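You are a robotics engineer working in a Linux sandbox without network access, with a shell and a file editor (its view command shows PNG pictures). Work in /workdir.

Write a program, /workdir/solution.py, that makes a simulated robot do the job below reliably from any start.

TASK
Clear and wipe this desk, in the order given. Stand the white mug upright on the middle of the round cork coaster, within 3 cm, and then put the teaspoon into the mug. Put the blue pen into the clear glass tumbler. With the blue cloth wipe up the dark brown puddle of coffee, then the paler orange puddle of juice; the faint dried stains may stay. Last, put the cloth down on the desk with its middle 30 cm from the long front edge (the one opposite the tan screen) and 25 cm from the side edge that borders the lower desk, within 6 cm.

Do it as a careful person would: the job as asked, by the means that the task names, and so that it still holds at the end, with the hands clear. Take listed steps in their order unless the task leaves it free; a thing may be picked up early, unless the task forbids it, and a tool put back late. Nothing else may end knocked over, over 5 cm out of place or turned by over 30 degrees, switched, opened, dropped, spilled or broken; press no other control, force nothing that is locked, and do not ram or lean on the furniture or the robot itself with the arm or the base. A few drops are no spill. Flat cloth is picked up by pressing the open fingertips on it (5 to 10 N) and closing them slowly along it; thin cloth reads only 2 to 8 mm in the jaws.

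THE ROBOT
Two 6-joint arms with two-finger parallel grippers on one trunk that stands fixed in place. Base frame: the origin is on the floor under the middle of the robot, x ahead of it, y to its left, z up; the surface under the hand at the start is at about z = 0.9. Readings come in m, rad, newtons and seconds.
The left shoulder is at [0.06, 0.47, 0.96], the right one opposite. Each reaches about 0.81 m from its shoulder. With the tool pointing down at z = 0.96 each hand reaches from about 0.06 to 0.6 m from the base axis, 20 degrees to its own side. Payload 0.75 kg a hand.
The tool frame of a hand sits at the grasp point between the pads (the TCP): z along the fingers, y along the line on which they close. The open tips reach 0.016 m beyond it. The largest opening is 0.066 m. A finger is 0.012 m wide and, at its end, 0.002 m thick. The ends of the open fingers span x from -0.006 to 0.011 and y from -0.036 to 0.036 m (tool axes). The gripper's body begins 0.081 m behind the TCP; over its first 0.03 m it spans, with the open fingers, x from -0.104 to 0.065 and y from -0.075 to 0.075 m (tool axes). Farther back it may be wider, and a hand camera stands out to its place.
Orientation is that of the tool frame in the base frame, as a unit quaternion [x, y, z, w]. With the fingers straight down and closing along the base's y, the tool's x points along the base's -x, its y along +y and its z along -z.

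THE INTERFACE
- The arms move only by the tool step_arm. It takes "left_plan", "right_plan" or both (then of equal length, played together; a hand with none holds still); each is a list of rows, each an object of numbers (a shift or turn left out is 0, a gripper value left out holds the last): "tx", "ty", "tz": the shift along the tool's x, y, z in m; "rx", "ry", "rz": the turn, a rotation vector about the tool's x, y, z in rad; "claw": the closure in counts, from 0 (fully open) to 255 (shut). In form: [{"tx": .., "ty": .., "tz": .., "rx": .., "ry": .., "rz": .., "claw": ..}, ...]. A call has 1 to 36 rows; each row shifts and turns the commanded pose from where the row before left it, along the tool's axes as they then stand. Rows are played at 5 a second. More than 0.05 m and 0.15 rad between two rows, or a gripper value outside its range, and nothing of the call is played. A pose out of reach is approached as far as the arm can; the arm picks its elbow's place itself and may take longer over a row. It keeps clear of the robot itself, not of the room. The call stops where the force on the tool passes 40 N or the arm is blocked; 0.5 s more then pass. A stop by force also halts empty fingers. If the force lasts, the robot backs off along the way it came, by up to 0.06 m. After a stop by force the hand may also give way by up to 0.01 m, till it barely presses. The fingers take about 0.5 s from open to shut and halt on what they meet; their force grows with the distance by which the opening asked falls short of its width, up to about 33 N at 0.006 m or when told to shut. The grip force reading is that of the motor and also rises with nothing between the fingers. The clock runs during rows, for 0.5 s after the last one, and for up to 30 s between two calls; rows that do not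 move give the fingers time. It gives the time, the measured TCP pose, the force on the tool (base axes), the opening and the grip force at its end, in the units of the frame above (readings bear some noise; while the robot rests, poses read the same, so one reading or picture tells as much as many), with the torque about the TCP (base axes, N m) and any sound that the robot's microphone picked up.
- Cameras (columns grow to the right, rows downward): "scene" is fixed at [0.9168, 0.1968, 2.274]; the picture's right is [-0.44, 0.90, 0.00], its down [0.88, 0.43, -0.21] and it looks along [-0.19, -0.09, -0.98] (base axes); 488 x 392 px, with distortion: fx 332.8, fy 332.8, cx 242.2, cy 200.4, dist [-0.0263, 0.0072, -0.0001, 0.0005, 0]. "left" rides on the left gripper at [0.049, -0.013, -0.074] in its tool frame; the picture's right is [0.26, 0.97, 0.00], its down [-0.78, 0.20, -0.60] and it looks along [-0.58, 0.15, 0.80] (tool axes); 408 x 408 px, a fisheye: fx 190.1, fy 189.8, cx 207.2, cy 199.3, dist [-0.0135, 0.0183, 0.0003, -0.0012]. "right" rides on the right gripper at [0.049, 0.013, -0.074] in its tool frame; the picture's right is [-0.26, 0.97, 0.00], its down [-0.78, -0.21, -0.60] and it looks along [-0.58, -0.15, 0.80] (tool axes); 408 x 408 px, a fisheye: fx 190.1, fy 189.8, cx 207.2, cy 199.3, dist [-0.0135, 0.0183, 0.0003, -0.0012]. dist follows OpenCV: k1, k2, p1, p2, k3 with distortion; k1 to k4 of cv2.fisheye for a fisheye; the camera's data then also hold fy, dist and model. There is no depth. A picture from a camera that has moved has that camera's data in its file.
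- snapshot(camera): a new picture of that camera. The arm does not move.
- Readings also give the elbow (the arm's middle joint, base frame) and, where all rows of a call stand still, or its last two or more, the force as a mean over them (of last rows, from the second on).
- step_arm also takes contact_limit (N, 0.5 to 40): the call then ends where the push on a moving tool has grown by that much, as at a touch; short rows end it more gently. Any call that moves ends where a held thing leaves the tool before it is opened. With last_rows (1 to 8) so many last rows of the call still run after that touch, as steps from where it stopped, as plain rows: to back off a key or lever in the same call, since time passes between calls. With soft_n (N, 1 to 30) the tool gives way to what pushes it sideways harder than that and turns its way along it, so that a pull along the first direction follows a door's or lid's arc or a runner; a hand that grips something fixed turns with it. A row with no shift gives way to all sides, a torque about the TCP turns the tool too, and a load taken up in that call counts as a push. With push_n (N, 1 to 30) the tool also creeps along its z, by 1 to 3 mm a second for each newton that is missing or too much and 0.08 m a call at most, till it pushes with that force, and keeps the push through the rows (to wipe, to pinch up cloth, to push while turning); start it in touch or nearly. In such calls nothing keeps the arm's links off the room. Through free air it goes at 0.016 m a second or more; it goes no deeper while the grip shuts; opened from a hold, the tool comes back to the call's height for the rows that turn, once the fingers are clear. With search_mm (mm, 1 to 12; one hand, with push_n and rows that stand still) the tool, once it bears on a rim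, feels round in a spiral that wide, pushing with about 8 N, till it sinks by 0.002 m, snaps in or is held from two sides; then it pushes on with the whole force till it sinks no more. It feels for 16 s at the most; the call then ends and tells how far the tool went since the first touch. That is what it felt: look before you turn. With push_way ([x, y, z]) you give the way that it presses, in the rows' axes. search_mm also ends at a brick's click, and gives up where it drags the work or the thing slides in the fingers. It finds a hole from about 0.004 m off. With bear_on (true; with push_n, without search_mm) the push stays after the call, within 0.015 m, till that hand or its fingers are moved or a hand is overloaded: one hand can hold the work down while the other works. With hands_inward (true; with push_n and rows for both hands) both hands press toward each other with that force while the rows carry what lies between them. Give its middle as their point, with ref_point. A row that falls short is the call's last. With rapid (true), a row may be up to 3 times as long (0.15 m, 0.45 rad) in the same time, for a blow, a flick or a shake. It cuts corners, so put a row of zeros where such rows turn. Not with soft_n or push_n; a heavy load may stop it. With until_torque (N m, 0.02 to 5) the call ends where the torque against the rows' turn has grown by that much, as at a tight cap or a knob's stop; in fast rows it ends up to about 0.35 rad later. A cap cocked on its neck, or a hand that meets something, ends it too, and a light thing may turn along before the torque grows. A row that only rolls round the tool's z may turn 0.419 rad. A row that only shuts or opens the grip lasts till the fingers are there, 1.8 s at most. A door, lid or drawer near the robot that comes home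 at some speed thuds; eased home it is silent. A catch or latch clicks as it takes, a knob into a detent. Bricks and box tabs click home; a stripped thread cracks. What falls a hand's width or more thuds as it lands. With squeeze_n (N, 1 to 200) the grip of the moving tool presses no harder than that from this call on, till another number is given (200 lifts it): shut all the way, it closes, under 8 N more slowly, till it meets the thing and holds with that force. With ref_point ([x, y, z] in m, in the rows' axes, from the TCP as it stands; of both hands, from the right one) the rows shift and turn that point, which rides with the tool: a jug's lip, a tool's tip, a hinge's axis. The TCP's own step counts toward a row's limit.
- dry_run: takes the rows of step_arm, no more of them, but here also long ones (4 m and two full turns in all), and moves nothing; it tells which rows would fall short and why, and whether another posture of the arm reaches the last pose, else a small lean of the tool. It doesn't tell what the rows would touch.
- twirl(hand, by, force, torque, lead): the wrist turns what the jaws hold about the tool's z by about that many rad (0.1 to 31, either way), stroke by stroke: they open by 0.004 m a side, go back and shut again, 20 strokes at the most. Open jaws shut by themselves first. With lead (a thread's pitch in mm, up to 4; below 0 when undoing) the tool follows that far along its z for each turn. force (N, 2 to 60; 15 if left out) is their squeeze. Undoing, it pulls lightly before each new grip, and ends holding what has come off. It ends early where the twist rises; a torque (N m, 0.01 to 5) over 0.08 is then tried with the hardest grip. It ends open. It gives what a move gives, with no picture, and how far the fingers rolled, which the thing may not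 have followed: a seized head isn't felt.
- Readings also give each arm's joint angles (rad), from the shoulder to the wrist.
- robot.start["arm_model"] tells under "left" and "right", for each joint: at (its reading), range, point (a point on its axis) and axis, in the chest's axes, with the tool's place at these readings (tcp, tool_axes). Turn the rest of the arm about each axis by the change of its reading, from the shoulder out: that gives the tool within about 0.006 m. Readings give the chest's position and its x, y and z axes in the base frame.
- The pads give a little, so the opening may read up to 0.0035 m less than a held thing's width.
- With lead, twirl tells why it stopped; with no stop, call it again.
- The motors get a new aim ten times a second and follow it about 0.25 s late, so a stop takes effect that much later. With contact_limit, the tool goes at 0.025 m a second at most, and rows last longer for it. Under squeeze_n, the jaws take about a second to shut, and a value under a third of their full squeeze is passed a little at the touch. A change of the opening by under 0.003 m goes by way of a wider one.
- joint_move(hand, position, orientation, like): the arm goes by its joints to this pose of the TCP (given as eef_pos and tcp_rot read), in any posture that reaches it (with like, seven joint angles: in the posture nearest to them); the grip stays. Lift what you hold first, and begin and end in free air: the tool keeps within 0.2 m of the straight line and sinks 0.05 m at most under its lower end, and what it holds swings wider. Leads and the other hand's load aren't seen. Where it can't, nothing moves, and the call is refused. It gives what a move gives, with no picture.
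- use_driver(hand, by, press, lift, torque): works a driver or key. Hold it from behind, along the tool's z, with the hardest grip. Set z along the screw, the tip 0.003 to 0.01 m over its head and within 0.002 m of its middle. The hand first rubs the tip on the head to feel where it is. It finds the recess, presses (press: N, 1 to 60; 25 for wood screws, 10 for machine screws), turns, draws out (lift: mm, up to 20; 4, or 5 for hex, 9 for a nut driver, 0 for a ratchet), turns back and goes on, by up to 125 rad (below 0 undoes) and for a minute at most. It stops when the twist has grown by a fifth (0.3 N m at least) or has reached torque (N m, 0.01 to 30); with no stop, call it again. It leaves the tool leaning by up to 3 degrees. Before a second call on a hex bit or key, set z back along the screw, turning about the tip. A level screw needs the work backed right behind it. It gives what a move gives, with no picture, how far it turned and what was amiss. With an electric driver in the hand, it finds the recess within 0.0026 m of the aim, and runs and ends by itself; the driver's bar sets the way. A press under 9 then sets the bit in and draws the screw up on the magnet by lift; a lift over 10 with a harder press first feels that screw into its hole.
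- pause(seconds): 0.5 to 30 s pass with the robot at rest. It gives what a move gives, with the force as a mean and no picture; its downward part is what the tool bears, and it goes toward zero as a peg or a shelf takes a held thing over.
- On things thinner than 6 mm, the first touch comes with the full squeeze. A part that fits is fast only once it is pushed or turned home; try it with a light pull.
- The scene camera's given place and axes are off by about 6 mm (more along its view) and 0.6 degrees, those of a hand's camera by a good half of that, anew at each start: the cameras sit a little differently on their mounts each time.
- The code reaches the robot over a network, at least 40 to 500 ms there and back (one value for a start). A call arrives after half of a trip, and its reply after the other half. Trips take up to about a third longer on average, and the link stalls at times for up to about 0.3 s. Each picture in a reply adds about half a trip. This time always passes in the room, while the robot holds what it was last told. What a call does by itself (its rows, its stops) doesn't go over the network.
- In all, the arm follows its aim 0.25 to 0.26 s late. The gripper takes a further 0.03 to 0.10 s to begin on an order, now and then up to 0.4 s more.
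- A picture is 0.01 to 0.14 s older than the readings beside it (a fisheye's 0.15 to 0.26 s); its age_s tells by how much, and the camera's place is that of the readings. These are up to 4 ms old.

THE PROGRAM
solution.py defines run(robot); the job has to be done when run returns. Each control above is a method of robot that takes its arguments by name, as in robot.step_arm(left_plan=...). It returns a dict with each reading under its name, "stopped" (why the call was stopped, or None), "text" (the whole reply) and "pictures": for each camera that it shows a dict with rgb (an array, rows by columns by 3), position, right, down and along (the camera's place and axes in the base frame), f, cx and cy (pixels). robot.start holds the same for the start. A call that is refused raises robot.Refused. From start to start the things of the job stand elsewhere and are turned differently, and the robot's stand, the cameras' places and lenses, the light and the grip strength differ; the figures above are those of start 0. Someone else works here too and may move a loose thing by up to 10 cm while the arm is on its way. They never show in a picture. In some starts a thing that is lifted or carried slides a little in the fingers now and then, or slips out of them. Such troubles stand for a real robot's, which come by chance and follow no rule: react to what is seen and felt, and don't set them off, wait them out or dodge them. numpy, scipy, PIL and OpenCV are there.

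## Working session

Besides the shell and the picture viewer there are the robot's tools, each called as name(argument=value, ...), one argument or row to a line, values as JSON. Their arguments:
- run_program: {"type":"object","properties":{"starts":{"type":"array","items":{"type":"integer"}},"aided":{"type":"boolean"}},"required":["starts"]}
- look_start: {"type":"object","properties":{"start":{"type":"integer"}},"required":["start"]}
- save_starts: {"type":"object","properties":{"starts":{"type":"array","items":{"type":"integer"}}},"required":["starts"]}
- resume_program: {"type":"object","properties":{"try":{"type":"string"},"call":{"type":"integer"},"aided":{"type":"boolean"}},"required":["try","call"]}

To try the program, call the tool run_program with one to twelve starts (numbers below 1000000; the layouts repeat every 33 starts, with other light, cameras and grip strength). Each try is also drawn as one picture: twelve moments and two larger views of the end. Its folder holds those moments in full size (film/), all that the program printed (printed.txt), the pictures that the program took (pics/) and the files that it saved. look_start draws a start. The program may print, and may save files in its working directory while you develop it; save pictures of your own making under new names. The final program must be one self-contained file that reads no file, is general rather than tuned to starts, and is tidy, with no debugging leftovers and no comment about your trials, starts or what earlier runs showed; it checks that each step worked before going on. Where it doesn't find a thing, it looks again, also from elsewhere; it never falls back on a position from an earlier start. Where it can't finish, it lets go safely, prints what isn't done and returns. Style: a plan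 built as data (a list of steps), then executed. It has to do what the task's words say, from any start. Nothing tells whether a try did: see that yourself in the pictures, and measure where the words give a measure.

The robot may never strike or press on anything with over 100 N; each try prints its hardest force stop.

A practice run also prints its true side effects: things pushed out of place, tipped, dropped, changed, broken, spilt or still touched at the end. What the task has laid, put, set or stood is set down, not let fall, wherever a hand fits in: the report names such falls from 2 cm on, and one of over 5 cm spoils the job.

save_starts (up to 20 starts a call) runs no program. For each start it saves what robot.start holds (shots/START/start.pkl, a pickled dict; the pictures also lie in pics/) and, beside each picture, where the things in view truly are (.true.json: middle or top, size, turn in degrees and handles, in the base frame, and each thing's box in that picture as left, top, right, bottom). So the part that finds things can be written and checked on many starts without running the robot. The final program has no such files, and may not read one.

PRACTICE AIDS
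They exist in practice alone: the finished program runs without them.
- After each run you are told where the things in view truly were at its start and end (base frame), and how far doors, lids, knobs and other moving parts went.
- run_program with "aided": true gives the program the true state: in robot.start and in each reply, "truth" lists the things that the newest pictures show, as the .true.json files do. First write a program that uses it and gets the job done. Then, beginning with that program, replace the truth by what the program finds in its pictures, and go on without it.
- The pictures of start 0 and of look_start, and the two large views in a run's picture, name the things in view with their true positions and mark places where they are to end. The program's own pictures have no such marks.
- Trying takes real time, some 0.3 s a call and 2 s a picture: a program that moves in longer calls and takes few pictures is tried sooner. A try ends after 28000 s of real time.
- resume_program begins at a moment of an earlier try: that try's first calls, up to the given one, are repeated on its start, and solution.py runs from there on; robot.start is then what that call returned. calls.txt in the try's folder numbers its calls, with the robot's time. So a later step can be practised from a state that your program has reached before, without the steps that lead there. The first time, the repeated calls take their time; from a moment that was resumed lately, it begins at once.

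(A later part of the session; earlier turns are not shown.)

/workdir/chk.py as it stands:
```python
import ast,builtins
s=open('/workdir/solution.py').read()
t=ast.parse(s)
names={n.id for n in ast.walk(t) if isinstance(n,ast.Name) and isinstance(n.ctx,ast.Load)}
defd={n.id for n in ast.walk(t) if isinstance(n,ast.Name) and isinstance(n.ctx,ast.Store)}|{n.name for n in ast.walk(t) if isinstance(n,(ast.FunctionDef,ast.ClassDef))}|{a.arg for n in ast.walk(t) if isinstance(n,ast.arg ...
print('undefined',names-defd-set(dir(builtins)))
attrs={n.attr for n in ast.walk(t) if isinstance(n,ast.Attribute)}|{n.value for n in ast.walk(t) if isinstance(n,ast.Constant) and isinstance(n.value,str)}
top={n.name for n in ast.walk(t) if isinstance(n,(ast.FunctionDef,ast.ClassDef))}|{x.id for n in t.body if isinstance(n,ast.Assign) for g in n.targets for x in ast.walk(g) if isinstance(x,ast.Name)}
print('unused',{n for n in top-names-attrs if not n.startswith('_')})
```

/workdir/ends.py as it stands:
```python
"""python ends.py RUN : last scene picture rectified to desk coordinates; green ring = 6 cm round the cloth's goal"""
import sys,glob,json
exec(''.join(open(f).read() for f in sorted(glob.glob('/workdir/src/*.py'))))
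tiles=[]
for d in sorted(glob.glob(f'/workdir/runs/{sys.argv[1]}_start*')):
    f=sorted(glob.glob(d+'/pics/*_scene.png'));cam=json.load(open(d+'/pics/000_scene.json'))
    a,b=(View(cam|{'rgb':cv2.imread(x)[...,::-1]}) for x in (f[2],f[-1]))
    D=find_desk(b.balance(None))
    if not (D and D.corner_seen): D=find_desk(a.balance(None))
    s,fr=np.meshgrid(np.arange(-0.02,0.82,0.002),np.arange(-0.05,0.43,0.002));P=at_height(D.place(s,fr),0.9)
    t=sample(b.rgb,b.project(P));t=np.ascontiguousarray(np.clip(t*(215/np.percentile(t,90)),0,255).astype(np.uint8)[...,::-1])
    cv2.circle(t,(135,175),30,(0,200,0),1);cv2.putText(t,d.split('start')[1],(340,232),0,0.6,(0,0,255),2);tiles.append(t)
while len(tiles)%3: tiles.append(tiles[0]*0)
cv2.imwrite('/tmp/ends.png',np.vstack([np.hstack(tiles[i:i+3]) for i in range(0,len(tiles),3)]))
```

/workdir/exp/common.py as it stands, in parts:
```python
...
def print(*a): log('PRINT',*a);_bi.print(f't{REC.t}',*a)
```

View /tmp/a.png

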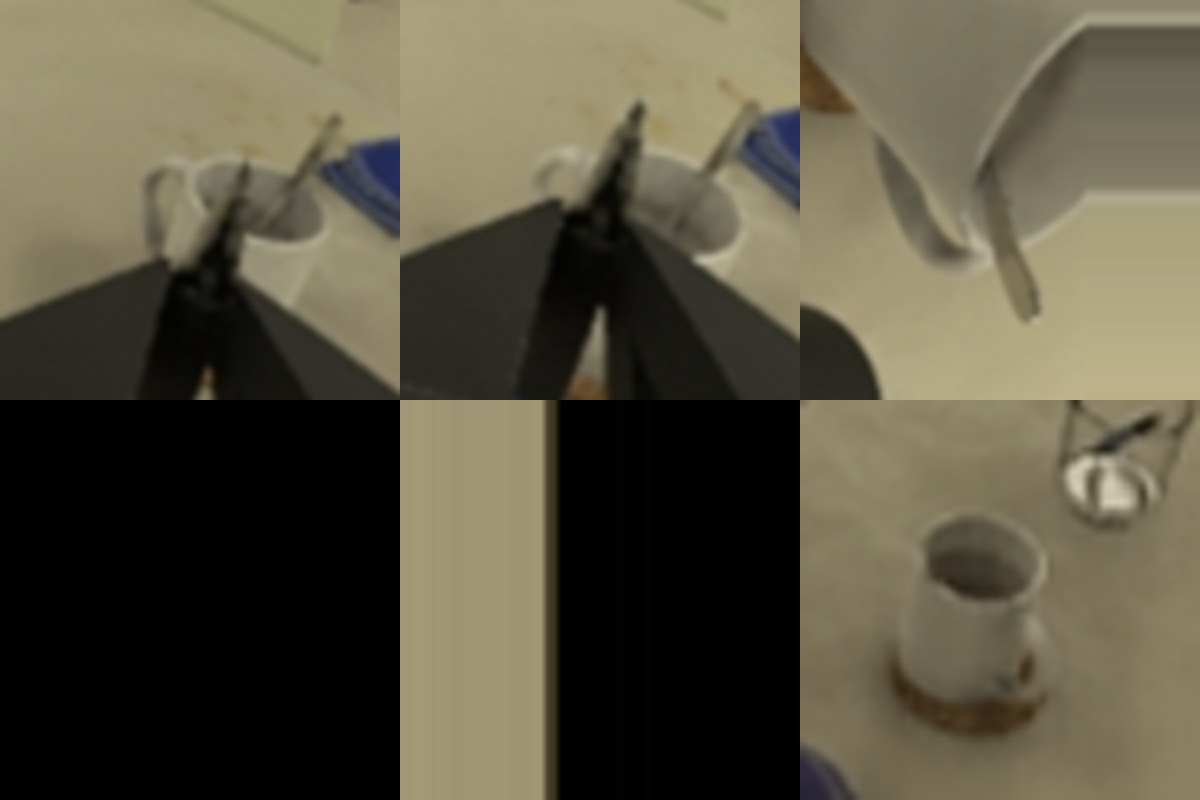

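run_program(
  starts=[3023,3024,3026,3027,3029,3030,3032,3033,3035,3037,3040,3043],
  aided=false,
)

```text
start 3023: the program ran to its end; ended at 315 s after 179 calls; force stops 0; side effects: none; picture: runs/027_start3023/film.png
truly, at the start (base frame, m): mug middle [0.446, -0.139, 0.947], turned -45.0 degrees; coaster middle [0.658, -0.07, 0.903], turned 115.0 degrees; teaspoon middle [0.453, 0.014, 0.907], turned -45.0 degrees; pen middle [0.505, 0.023, 0.905], turned -51.0 degrees; tumbler middle [0.607, 0.124, 0.946], turned -172.0 degrees; blue microfibre cloth middle [0.372, -0.322, 0.909], its own corners [[0.486, -0.306, 0.903], [0.461, -0.317, 0.925], [0.458, -0.321, 0.928], [0.485, -0.307, 0.901]], 14% lying open; left desk top top [0.891, -0.184, 0.9], turned -135.0 degrees
truly, at the end (base frame, m): mug middle [0.667, -0.065, 0.953], turned 1.0 degrees; coaster middle [0.661, -0.069, 0.903], turned 115.0 degrees; teaspoon middle [0.672, -0.059, 0.978], turned -180.0 degrees; pen middle [0.6, 0.135, 0.969], turned -81.0 degrees; tumbler middle [0.607, 0.124, 0.946], turned -172.0 degrees; blue microfibre cloth middle [0.49, -0.275, 0.919], its own corners [[0.565, -0.291, 0.901], [0.571, -0.279, 0.924], [0.57, -0.277, 0.927], [0.549, -0.251, 0.902]], 10% lying open; left desk top top [0.891, -0.184, 0.9], turned -135.0 degrees
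The desk is cleared and wiped.

start 3024: the program ran to its end; ended at 331 s after 177 calls; force stops 0; side effects: none; picture: runs/027_start3024/film.png
truly, at the start (base frame, m): mug middle [0.465, -0.03, 0.947], turned -45.0 degrees; coaster middle [0.68, -0.097, 0.903], turned 19.0 degrees; teaspoon middle [0.514, 0.096, 0.907], turned -21.0 degrees; pen middle [0.62, 0.144, 0.905], turned -43.0 degrees; tumbler middle [0.703, 0.287, 0.946], turned 106.0 degrees; blue microfibre cloth middle [0.443, -0.251, 0.909], its own corners [[0.557, -0.235, 0.903], [0.531, -0.246, 0.925], [0.529, -0.25, 0.928], [0.556, -0.237, 0.901]], 14% lying open; left desk top top [0.962, -0.113, 0.9], turned -135.0 degrees
truly, at the end (base frame, m): mug middle [0.684, -0.103, 0.953], turned -11.0 degrees; coaster middle [0.681, -0.098, 0.903], turned 20.0 degrees; teaspoon middle [0.689, -0.098, 0.978], turned -161.0 degrees; pen middle [0.714, 0.291, 0.968], turned -172.0 degrees; tumbler middle [0.703, 0.287, 0.946], turned 106.0 degrees; blue microfibre cloth middle [0.556, -0.203, 0.921], its own corners [[0.607, -0.246, 0.903], [0.62, -0.257, 0.914], [0.619, -0.257, 0.92], [0.613, -0.251, 0.903]], 10% lying open; left desk top top [0.962, -0.113, 0.9], turned -135.0 degrees
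The desk is cleared and wiped.

start 3026: the program ran to its end; ended at 333 s after 187 calls; force stops 0; side effects: none; picture: runs/027_start3026/film.png
truly, at the start (base frame, m): mug middle [0.416, -0.049, 0.947], turned -45.0 degrees; coaster middle [0.527, -0.166, 0.903], turned -4.0 degrees; teaspoon middle [0.453, 0.014, 0.907], turned -45.0 degrees; pen middle [0.632, 0.084, 0.905], turned 141.0 degrees; tumbler middle [0.631, 0.209, 0.946], turned 12.0 degrees; blue microfibre cloth middle [0.372, -0.322, 0.909], its own corners [[0.486, -0.306, 0.903], [0.461, -0.317, 0.925], [0.458, -0.321, 0.928], [0.485, -0.307, 0.901]], 14% lying open; left desk top top [0.891, -0.184, 0.9], turned -135.0 degrees
truly, at the end (base frame, m): mug middle [0.538, -0.173, 0.953], turned -30.0 degrees; coaster middle [0.531, -0.164, 0.903], turned -3.0 degrees; teaspoon middle [0.51, -0.142, 0.978], turned -69.0 degrees; pen middle [0.651, 0.191, 0.978], turned -40.0 degrees; tumbler middle [0.631, 0.209, 0.946], turned 12.0 degrees; blue microfibre cloth middle [0.488, -0.295, 0.92], its own corners [[0.496, -0.361, 0.901], [0.534, -0.372, 0.925], [0.533, -0.369, 0.928], [0.539, -0.338, 0.904]], 10% lying open; left desk top top [0.891, -0.184, 0.9], turned -135.0 degrees
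The desk is cleared and wiped.

start 3027: the program ran to its end; ended at 273 s after 155 calls; force stops 0; side effects: none; picture: runs/027_start3027/film.png
truly, at the start (base frame, m): mug middle [0.424, -0.451, 0.947], turned 0.0 degrees; coaster middle [0.601, -0.36, 0.903], turned -30.0 degrees; teaspoon middle [0.317, -0.191, 0.907], turned -89.0 degrees; pen middle [0.457, -0.258, 0.905], turned 1.0 degrees; tumbler middle [0.457, -0.174, 0.946], turned -161.0 degrees; blue microfibre cloth middle [0.541, -0.615, 0.909], its own corners [[0.61, -0.523, 0.903], [0.6, -0.549, 0.925], [0.601, -0.553, 0.928], [0.61, -0.525, 0.901]], 14% lying open; left desk top top [0.81, -0.15, 0.9], turned -90.0 degrees; spray bottle trigger middle [0.633, 0.345, 1.125], turned to -0.0 degrees (shut 0.0, open 20.0); spray bottle middle [0.62, 0.38, 1.035], turned 110.0 degrees
truly, at the end (base frame, m): mug middle [0.609, -0.357, 0.953], turned 34.0 degrees; coaster middle [0.601, -0.36, 0.903], turned -30.0 degrees; teaspoon middle [0.582, -0.349, 0.978], turned -87.0 degrees; pen middle [0.449, -0.165, 0.969], turned -48.0 degrees; tumbler middle [0.457, -0.174, 0.946], turned -161.0 degrees; blue microfibre cloth middle [0.572, -0.513, 0.918], its own corners [[0.586, -0.421, 0.901], [0.582, -0.429, 0.917], [0.583, -0.431, 0.92], [0.523, -0.432, 0.903]], 10% lying open; left desk top top [0.81, -0.15, 0.9], turned -90.0 degrees; spray bottle trigger middle [0.633, 0.345, 1.125], turned to -0.0 degrees (shut 0.0, open 20.0)
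truly, parts that move: spray bottle trigger turns from 0 (shut) to 20 (open) degrees: -0 at the start, -0 to -0 on the way, -0 at the end
The desk is cleared and wiped.

start 3029: the program ran to its end; ended at 282 s after 160 calls; force stops 0; side effects: none; picture: runs/027_start3029/film.png
truly, at the start (base frame, m): mug middle [0.391, -0.173, 0.947], turned -45.0 degrees; coaster middle [0.542, -0.23, 0.903], turned -3.0 degrees; teaspoon middle [0.452, -0.088, 0.907], turned 150.0 degrees; pen middle [0.523, -0.054, 0.905], turned -62.0 degrees; tumbler middle [0.655, 0.098, 0.946], turned 106.0 degrees; blue microfibre cloth middle [0.372, -0.393, 0.909], its own corners [[0.486, -0.377, 0.903], [0.461, -0.388, 0.925], [0.458, -0.392, 0.928], [0.485, -0.378, 0.901]], 14% lying open; left desk top top [0.891, -0.255, 0.9], turned -135.0 degrees
truly, at the end (base frame, m): mug middle [0.555, -0.235, 0.953], turned -29.0 degrees; coaster middle [0.546, -0.231, 0.903], turned -2.0 degrees; teaspoon middle [0.524, -0.24, 0.975], turned 51.0 degrees; pen middle [0.646, 0.104, 0.969], turned -47.0 degrees; tumbler middle [0.655, 0.098, 0.946], turned 107.0 degrees; blue microfibre cloth middle [0.487, -0.35, 0.918], its own corners [[0.511, -0.427, 0.901], [0.526, -0.423, 0.922], [0.526, -0.421, 0.925], [0.537, -0.394, 0.902]], 10% lying open; left desk top top [0.891, -0.255, 0.9], turned -135.0 degrees
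The desk is cleared and wiped.

start 3030: the program ran to its end; ended at 321 s after 188 calls; force stops 0; side effects: none; picture: runs/027_start3030/film.png
truly, at the start (base frame, m): mug middle [0.416, -0.115, 0.947], turned -45.0 degrees; coaster middle [0.6, -0.047, 0.903], turned -42.0 degrees; teaspoon middle [0.47, 0.015, 0.907], turned -139.0 degrees; pen middle [0.548, 0.094, 0.905], turned -42.0 degrees; tumbler middle [0.627, 0.193, 0.946], turned 160.0 degrees; blue microfibre cloth middle [0.372, -0.322, 0.909], its own corners [[0.486, -0.306, 0.903], [0.461, -0.317, 0.925], [0.458, -0.321, 0.928], [0.485, -0.307, 0.901]], 14% lying open; left desk top top [0.891, -0.184, 0.9], turned -135.0 degrees
truly, at the end (base frame, m): mug middle [0.606, -0.047, 0.953], turned -3.0 degrees; coaster middle [0.602, -0.044, 0.903], turned -42.0 degrees; teaspoon middle [0.597, -0.061, 0.974], turned 162.0 degrees; pen middle [0.61, 0.213, 0.977], turned -41.0 degrees; tumbler middle [0.627, 0.193, 0.946], turned 160.0 degrees; blue microfibre cloth middle [0.485, -0.277, 0.918], its own corners [[0.574, -0.27, 0.903], [0.57, -0.273, 0.917], [0.569, -0.273, 0.92], [0.574, -0.266, 0.901]], 10% lying open; left desk top top [0.891, -0.184, 0.9], turned -135.0 degrees
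On the way to the mug: the right arm stopped: stopped in row 5 (right hand): the held thing left the tool; the commanded pose is now the measured one
The desk is cleared and wiped.

start 3032: the program ran to its end; ended at 427 s after 212 calls; force stops 0; side effects: none; picture: runs/027_start3032/film.png
truly, at the start (base frame, m): mug middle [0.392, -0.069, 0.947], turned -45.0 degrees; coaster middle [0.532, -0.2, 0.903], turned -81.0 degrees; teaspoon middle [0.456, 0.026, 0.907], turned 179.0 degrees; pen middle [0.57, 0.059, 0.905], turned -48.0 degrees; tumbler middle [0.709, 0.132, 0.946], turned -154.0 degrees; blue microfibre cloth middle [0.372, -0.322, 0.909], its own corners [[0.486, -0.306, 0.903], [0.461, -0.317, 0.925], [0.458, -0.321, 0.928], [0.485, -0.307, 0.901]], 14% lying open; left desk top top [0.891, -0.184, 0.9], turned -135.0 degrees
truly, at the end (base frame, m): mug middle [0.543, -0.201, 0.953], turned -8.0 degrees; coaster middle [0.533, -0.2, 0.903], turned -81.0 degrees; teaspoon middle [0.543, -0.213, 0.977], turned 141.0 degrees; pen middle [0.699, 0.137, 0.969], turned -43.0 degrees; tumbler middle [0.709, 0.132, 0.946], turned -154.0 degrees; blue microfibre cloth middle [0.497, -0.304, 0.918], its own corners [[0.487, -0.36, 0.906], [0.557, -0.364, 0.915], [0.554, -0.362, 0.918], [0.507, -0.322, 0.902]], 11% lying open; left desk top top [0.891, -0.184, 0.9], turned -135.0 degrees
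The desk is cleared and wiped.

start 3033: the program ran to its end; ended at 392 s after 224 calls; force stops 0; side effects: none; picture: runs/027_start3033/film.png
truly, at the start (base frame, m): mug middle [0.364, -0.128, 0.947], turned -45.0 degrees; coaster middle [0.607, -0.203, 0.903], turned 123.0 degrees; teaspoon middle [0.46, -0.092, 0.907], turned 128.0 degrees; pen middle [0.598, 0.095, 0.905], turned 41.0 degrees; tumbler middle [0.623, 0.008, 0.946], turned 90.0 degrees; blue microfibre cloth middle [0.372, -0.393, 0.909], its own corners [[0.486, -0.377, 0.903], [0.461, -0.388, 0.925], [0.458, -0.392, 0.928], [0.485, -0.378, 0.901]], 14% lying open; left desk top top [0.891, -0.255, 0.9], turned -135.0 degrees
truly, at the end (base frame, m): mug middle [0.612, -0.209, 0.953], turned -41.0 degrees; coaster middle [0.612, -0.2, 0.903], turned 124.0 degrees; teaspoon middle [0.612, -0.211, 0.975], turned 165.0 degrees; pen middle [0.612, 0.006, 0.969], turned 29.0 degrees; tumbler middle [0.623, 0.008, 0.946], turned 90.0 degrees; blue microfibre cloth middle [0.485, -0.35, 0.916], its own corners [[0.561, -0.39, 0.901], [0.568, -0.375, 0.915], [0.565, -0.375, 0.917], [0.528, -0.365, 0.901]], 11% lying open; left desk top top [0.891, -0.255, 0.9], turned -135.0 degrees
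While trying to stand the mug on the coaster: the mug does not show where it was
While trying to put the teaspoon into the mug: the spoon is not in the hand
The desk is cleared and wiped.

start 3035: the program ran to its end; ended at 455 s after 241 calls; force stops 0; side effects: none; picture: runs/027_start3035/film.png
truly, at the start (base frame, m): mug middle [0.369, -0.165, 0.947], turned -45.0 degrees; coaster middle [0.5, -0.24, 0.903], turned 81.0 degrees; teaspoon middle [0.445, -0.024, 0.907], turned -63.0 degrees; pen middle [0.526, 0.014, 0.905], turned -49.0 degrees; tumbler middle [0.55, 0.161, 0.946], turned -121.0 degrees; blue microfibre cloth middle [0.337, -0.357, 0.909], its own corners [[0.451, -0.341, 0.903], [0.425, -0.352, 0.925], [0.423, -0.356, 0.928], [0.45, -0.343, 0.901]], 14% lying open; left desk top top [0.856, -0.219, 0.9], turned -135.0 degrees
truly, at the end (base frame, m): mug middle [0.513, -0.239, 0.953], turned -13.0 degrees; coaster middle [0.502, -0.239, 0.903], turned 80.0 degrees; teaspoon middle [0.483, -0.212, 0.978], turned -52.0 degrees; pen middle [0.527, 0.176, 0.976], turned -83.0 degrees; tumbler middle [0.55, 0.161, 0.946], turned -121.0 degrees; blue microfibre cloth middle [0.432, -0.332, 0.919], its own corners [[0.399, -0.4, 0.903], [0.427, -0.41, 0.915], [0.429, -0.409, 0.918], [0.405, -0.388, 0.902]], 11% lying open; left desk top top [0.856, -0.219, 0.9], turned -135.0 degrees
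While trying to put the teaspoon into the mug: the spoon is not in the hand
While trying to put the pen into the tumbler: the pen is not in the hand
While trying to put the pen into the tumbler: the pen is not in the hand
The desk is cleared and wiped.

start 3037: the program ran to its end; ended at 614 s after 273 calls; force stops 0; side effects: none; picture: runs/027_start3037/film.png
truly, at the start (base frame, m): mug middle [0.377, -0.083, 0.947], turned -45.0 degrees; coaster middle [0.53, -0.126, 0.903], turned 25.0 degrees; teaspoon middle [0.48, -0.005, 0.907], turned -140.0 degrees; pen middle [0.649, 0.065, 0.905], turned 76.0 degrees; tumbler middle [0.536, 0.154, 0.946], turned -136.0 degrees; blue microfibre cloth middle [0.372, -0.322, 0.909], its own corners [[0.486, -0.306, 0.903], [0.461, -0.317, 0.925], [0.458, -0.321, 0.928], [0.485, -0.307, 0.901]], 14% lying open; left desk top top [0.891, -0.184, 0.9], turned -135.0 degrees
truly, at the end (base frame, m): mug middle [0.54, -0.13, 0.953], turned -22.0 degrees; coaster middle [0.535, -0.123, 0.903], turned 25.0 degrees; teaspoon middle [0.542, -0.137, 0.978], turned 148.0 degrees; pen middle [0.527, 0.133, 0.979], turned -91.0 degrees; tumbler middle [0.532, 0.16, 0.946], turned -136.0 degrees; blue microfibre cloth middle [0.488, -0.288, 0.916], its own corners [[0.555, -0.327, 0.903], [0.568, -0.311, 0.914], [0.567, -0.31, 0.917], [0.547, -0.327, 0.902]], 11% lying open; left desk top top [0.891, -0.184, 0.9], turned -135.0 degrees
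truly, parts that move: spray bottle trigger turns from 0 (shut) to 20 (open) degrees: -0 at the start, -0 to -0 on the way, -0 at the end
While trying to put the teaspoon into the mug: the spoon does not show where it was
The desk is cleared and wiped.

start 3040: the program ran to its end; ended at 383 s after 195 calls; force stops 0; side effects: none; picture: runs/027_start3040/film.png
truly, at the start (base frame, m): mug middle [0.42, -0.178, 0.947], turned -45.0 degrees; coaster middle [0.61, -0.199, 0.903], turned -168.0 degrees; teaspoon middle [0.496, -0.057, 0.907], turned -59.0 degrees; pen middle [0.479, 0.062, 0.905], turned -26.0 degrees; tumbler middle [0.629, 0.172, 0.946], turned 26.0 degrees; blue microfibre cloth middle [0.337, -0.357, 0.909], its own corners [[0.451, -0.341, 0.903], [0.425, -0.353, 0.925], [0.423, -0.356, 0.928], [0.449, -0.343, 0.901]], 14% lying open; left desk top top [0.856, -0.219, 0.9], turned -135.0 degrees
truly, at the end (base frame, m): mug middle [0.623, -0.205, 0.953], turned -40.0 degrees; coaster middle [0.615, -0.197, 0.903], turned -167.0 degrees; teaspoon middle [0.624, -0.209, 0.977], turned 137.0 degrees; pen middle [0.623, 0.197, 0.977], turned -88.0 degrees; tumbler middle [0.629, 0.172, 0.946], turned 26.0 degrees; blue microfibre cloth middle [0.456, -0.312, 0.917], its own corners [[0.529, -0.33, 0.903], [0.536, -0.307, 0.917], [0.535, -0.306, 0.919], [0.528, -0.322, 0.901]], 11% lying open; left desk top top [0.856, -0.219, 0.9], turned -135.0 degrees
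The desk is cleared and wiped.

start 3043: the program ran to its end; ended at 342 s after 178 calls; force stops 0; side effects: none; picture: runs/027_start3043/film.png
truly, at the start (base frame, m): mug middle [0.407, -0.205, 0.947], turned -45.0 degrees; coaster middle [0.567, -0.266, 0.903], turned -37.0 degrees; teaspoon middle [0.523, -0.076, 0.907], turned -47.0 degrees; pen middle [0.616, 0.113, 0.905], turned -136.0 degrees; tumbler middle [0.646, 0.045, 0.946], turned -63.0 degrees; blue microfibre cloth middle [0.372, -0.393, 0.909], its own corners [[0.486, -0.376, 0.903], [0.461, -0.388, 0.925], [0.458, -0.391, 0.928], [0.485, -0.378, 0.901]], 14% lying open; left desk top top [0.891, -0.254, 0.9], turned -135.0 degrees
truly, at the end (base frame, m): mug middle [0.577, -0.267, 0.953], turned -26.0 degrees; coaster middle [0.572, -0.265, 0.903], turned -37.0 degrees; teaspoon middle [0.577, -0.259, 0.975], turned 161.0 degrees; pen middle [0.642, 0.056, 0.969], turned 118.0 degrees; tumbler middle [0.646, 0.045, 0.946], turned -63.0 degrees; blue microfibre cloth middle [0.471, -0.36, 0.918], its own corners [[0.456, -0.418, 0.901], [0.483, -0.441, 0.917], [0.484, -0.44, 0.92], [0.493, -0.42, 0.902]], 10% lying open; left desk top top [0.891, -0.254, 0.9], turned -135.0 degrees
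The desk is cleared and wiped.
```

```bash
cd /workdir && python ends.py 027 && python - <<'E'
import numpy as np
# start, mug, coaster, cloth start, desk yaw, cloth end  (true positions from the two reports)
R=[(3003,(.612,-.102),(.609,-.098),(.372,-.322),-135,(.49,-.281)),
(3005,(.657,-.037),(.653,-.033),(.443,-.251),-135,(.557,-.21)),
(3006,(.572,-.21),(.565,-.205),(.372,-.393),-135,(.488,-.347)),
(3008,(.689,-.095),(.682,-.088),(.443,-.251),-135,(.556,-.202)),
(3009,(.568,-.099),(.561,-.096),(.372,-.322),-135,(.491,-.277)),
(3011,(.553,-.172),(.547,-.165),(.372,-.322),-135,(.476,-.282)),
(3012,(.392,.762),(.382,.759),(.605,.514),-45,(.562,.621)),
(3015,(.529,-.193),(.516,-.192),(.372,-.322),-135,(.487,-.306)),
(3017,(.658,-.15),(.654,-.141),(.443,-.251),-135,(.544,-.219)),
(3018,(.601,-.212),(.598,-.202),(.372,-.322),-135,(.477,-.287)),
(3020,(.539,-.131),(.533,-.122),(.372,-.322),-135,(.488,-.289)),
(3021,(.575,-.182),(.568,-.177),(.408,-.287),-135,(.506,-.267)),
(3023,(.667,-.065),(.661,-.069),(.372,-.322),-135,(.49,-.275)),
(3024,(.684,-.103),(.681,-.098),(.443,-.251),-135,(.556,-.203)),
(3026,(.538,-.173),(.531,-.164),(.372,-.322),-135,(.488,-.295)),
(3027,(.609,-.357),(.601,-.36),(.541,-.615),-90,(.572,-.513)),
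(3029,(.555,-.235),(.546,-.231),(.372,-.393),-135,(.487,-.35)),
(3030,(.606,-.047),(.602,-.044),(.372,-.322),-135,(.485,-.277)),
(3032,(.543,-.201),(.533,-.2),(.372,-.322),-135,(.497,-.304)),
(3033,(.612,-.209),(.612,-.2),(.372,-.393),-135,(.485,-.35)),
(3035,(.513,-.239),(.502,-.239),(.337,-.357),-135,(.432,-.332)),
(3037,(.54,-.13),(.535,-.123),(.372,-.322),-135,(.488,-.288)),
(3040,(.623,-.205),(.615,-.197),(.337,-.357),-135,(.456,-.312)),
(3043,(.577,-.267),(.572,-.265),(.372,-.393),-135,(.471,-.36))]
m=[];c=[]
for s,mug,co,c0,yaw,c1 in R:
    a=np.radians(yaw+135);g=np.array(c0)+np.array([[np.cos(a),-np.sin(a)],[np.sin(a),np.cos(a)]])@(.117,.046)
    m.append(np.hypot(*np.subtract(mug,co)));c.append(np.hypot(*(c1-g)))
print('mug max',max(m),'cloth max',max(c))
E
cat runs/027_start3030/printed.txt; grep -n "" runs/027_start3030/calls.txt | sed -n 70,125p | tr '\n' ';'; ls runs/027_start3030/pics | grep png | tr '\n' ' '
```

```text
mug max 0.013038404810405309 cloth max 0.03220248437620927
On the way to the mug: the right arm stopped: stopped in row 5 (right hand): the held thing left the tool; the commanded pose is now the measured one
The desk is cleared and wiped.
70:70 118.2 s step_arm;71:71 118.2 s snapshot;72:72 118.5 s snapshot;73:73 118.8 s snapshot;74:74 121.4 s step_arm;75:75 122.9 s step_arm;76:76 123.7 s step_arm;77:77 124.5 s step_arm;78:78 125.3 s joint_move;79:79 127.3 s step_arm;80:80 129.9 s step_arm;81:81 135.8 s step_arm;82:82 137.4 s step_arm;83:83 139.0 s step_arm;84:84 139.8 s step_arm;85:85 140.6 s joint_move;86:86 143.3 s step_arm;87:87 145.3 s step_arm;88:88 150.3 s step_arm;89:89 150.4 s snapshot;90:90 155.5 s step_arm;91:91 155.5 s snapshot;92:92 155.8 s snapshot;93:93 157.2 s step_arm;94:94 157.2 s snapshot;95:95 157.5 s snapshot;96:96 157.8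 s snapshot;97:97 160.3 s step_arm;98:98 161.9 s step_arm;99:99 162.7 s step_arm;100:100 163.4 s step_arm;101:101 164.2 s joint_move;102:102 166.0 s step_arm;103:103 168.6 s step_arm;104:104 176.4 s step_arm;105:105 178.6 s step_arm;106:106 178.7 s snapshot;107:107 178.8 s snapshot;108:108 179.1 s snapshot;109:109 180.5 s step_arm;110:110 180.6 s snapshot;111:111 180.8 s snapshot;112:112 181.2 s snapshot;113:113 183.7 s step_arm;114:114 183.7 s snapshot;115:115 183.9 s snapshot;116:116 184.2 s snapshot;117:117 185.9 s step_arm;118:118 188.1 s step_arm;119:119 188.9 s joint_move;120:120 190.8 s step_arm;121:121 192.6 s step_arm;122:122 198.4 s step_arm;123:123 198.5 s snapshot;124:124 203.7 s step_arm;125:125 203.8 s snapshot;000_left.png 000_right.png 000_scene.png 001_scene.png 007_scene.png 010_right.png 012_right.png 015_right.png 017_right.png 020_right.png 022_right.png 026_left.png 029_left.png 031_left.png 034_left.png 036_left.png 039_left.png 042_scene.png 045_right.png 050_right.png 052_right.png 055_right.png 056_right.png 057_scene.png 059_right.png 060_right.png 061_scene.png 063_right.png 064_right.png 065_scene.png 067_right.png 068_right.png 080_scene.png 083_right.png 084_scene.png 086_right.png 087_scene.png 088_right.png 107_scene.png 109_right.png 110_scene.png 112_right.png 113_scene.png 114_right.png 126_scene.png 127_right.png 128_scene.png 130_scene.png 131_right.png 132_scene.png 134_scene.png 135_right.png 136_scene.png 144_scene.png 146_left.png 147_scene.png 148_left.png 150_left.png 151_scene.png 152_left.png 153_scene.png 154_left.png 162_left.png 163_scene.png 165_left.png 166_scene.png 168_left.png 169_scene.png 179_scene.png 181_right.png 197_scene.png 198_right.png 206_scene.png 207_right.png 214_scene.png 
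```

View /tmp/ends.png

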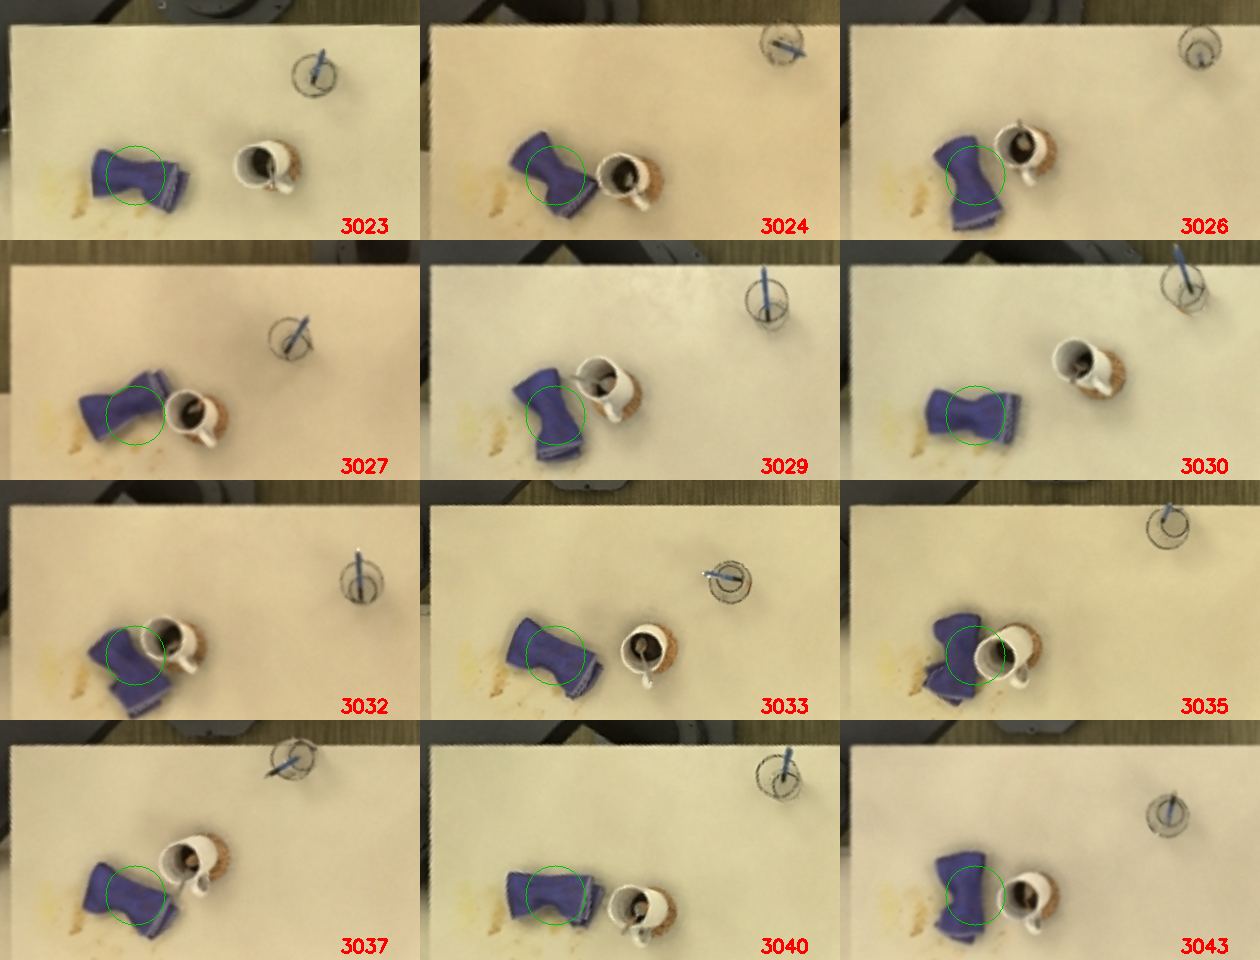

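```bash
cd /workdir && cmp solution.py runs/027_start3043/solution.py && cmp solution.py runs/026_start3003/solution.py && echo "identical to the tried file"; python chk.py; grep -nE "open\(|imread|imwrite|pickle|truth|np\.load|np\.save|time\.sleep|TODO|debug" solution.py; grep -nE "^(import|from) " solution.py
```

```text
identical to the tried file
undefined set()
unused {'run'}
3:from collections import Counter
4:from contextlib import suppress
5:from dataclasses import dataclass, field, replace
6:from functools import cache, partial
7:from itertools import product
9:import cv2
10:import numpy as np
11:from scipy.spatial.transform import Rotation
```

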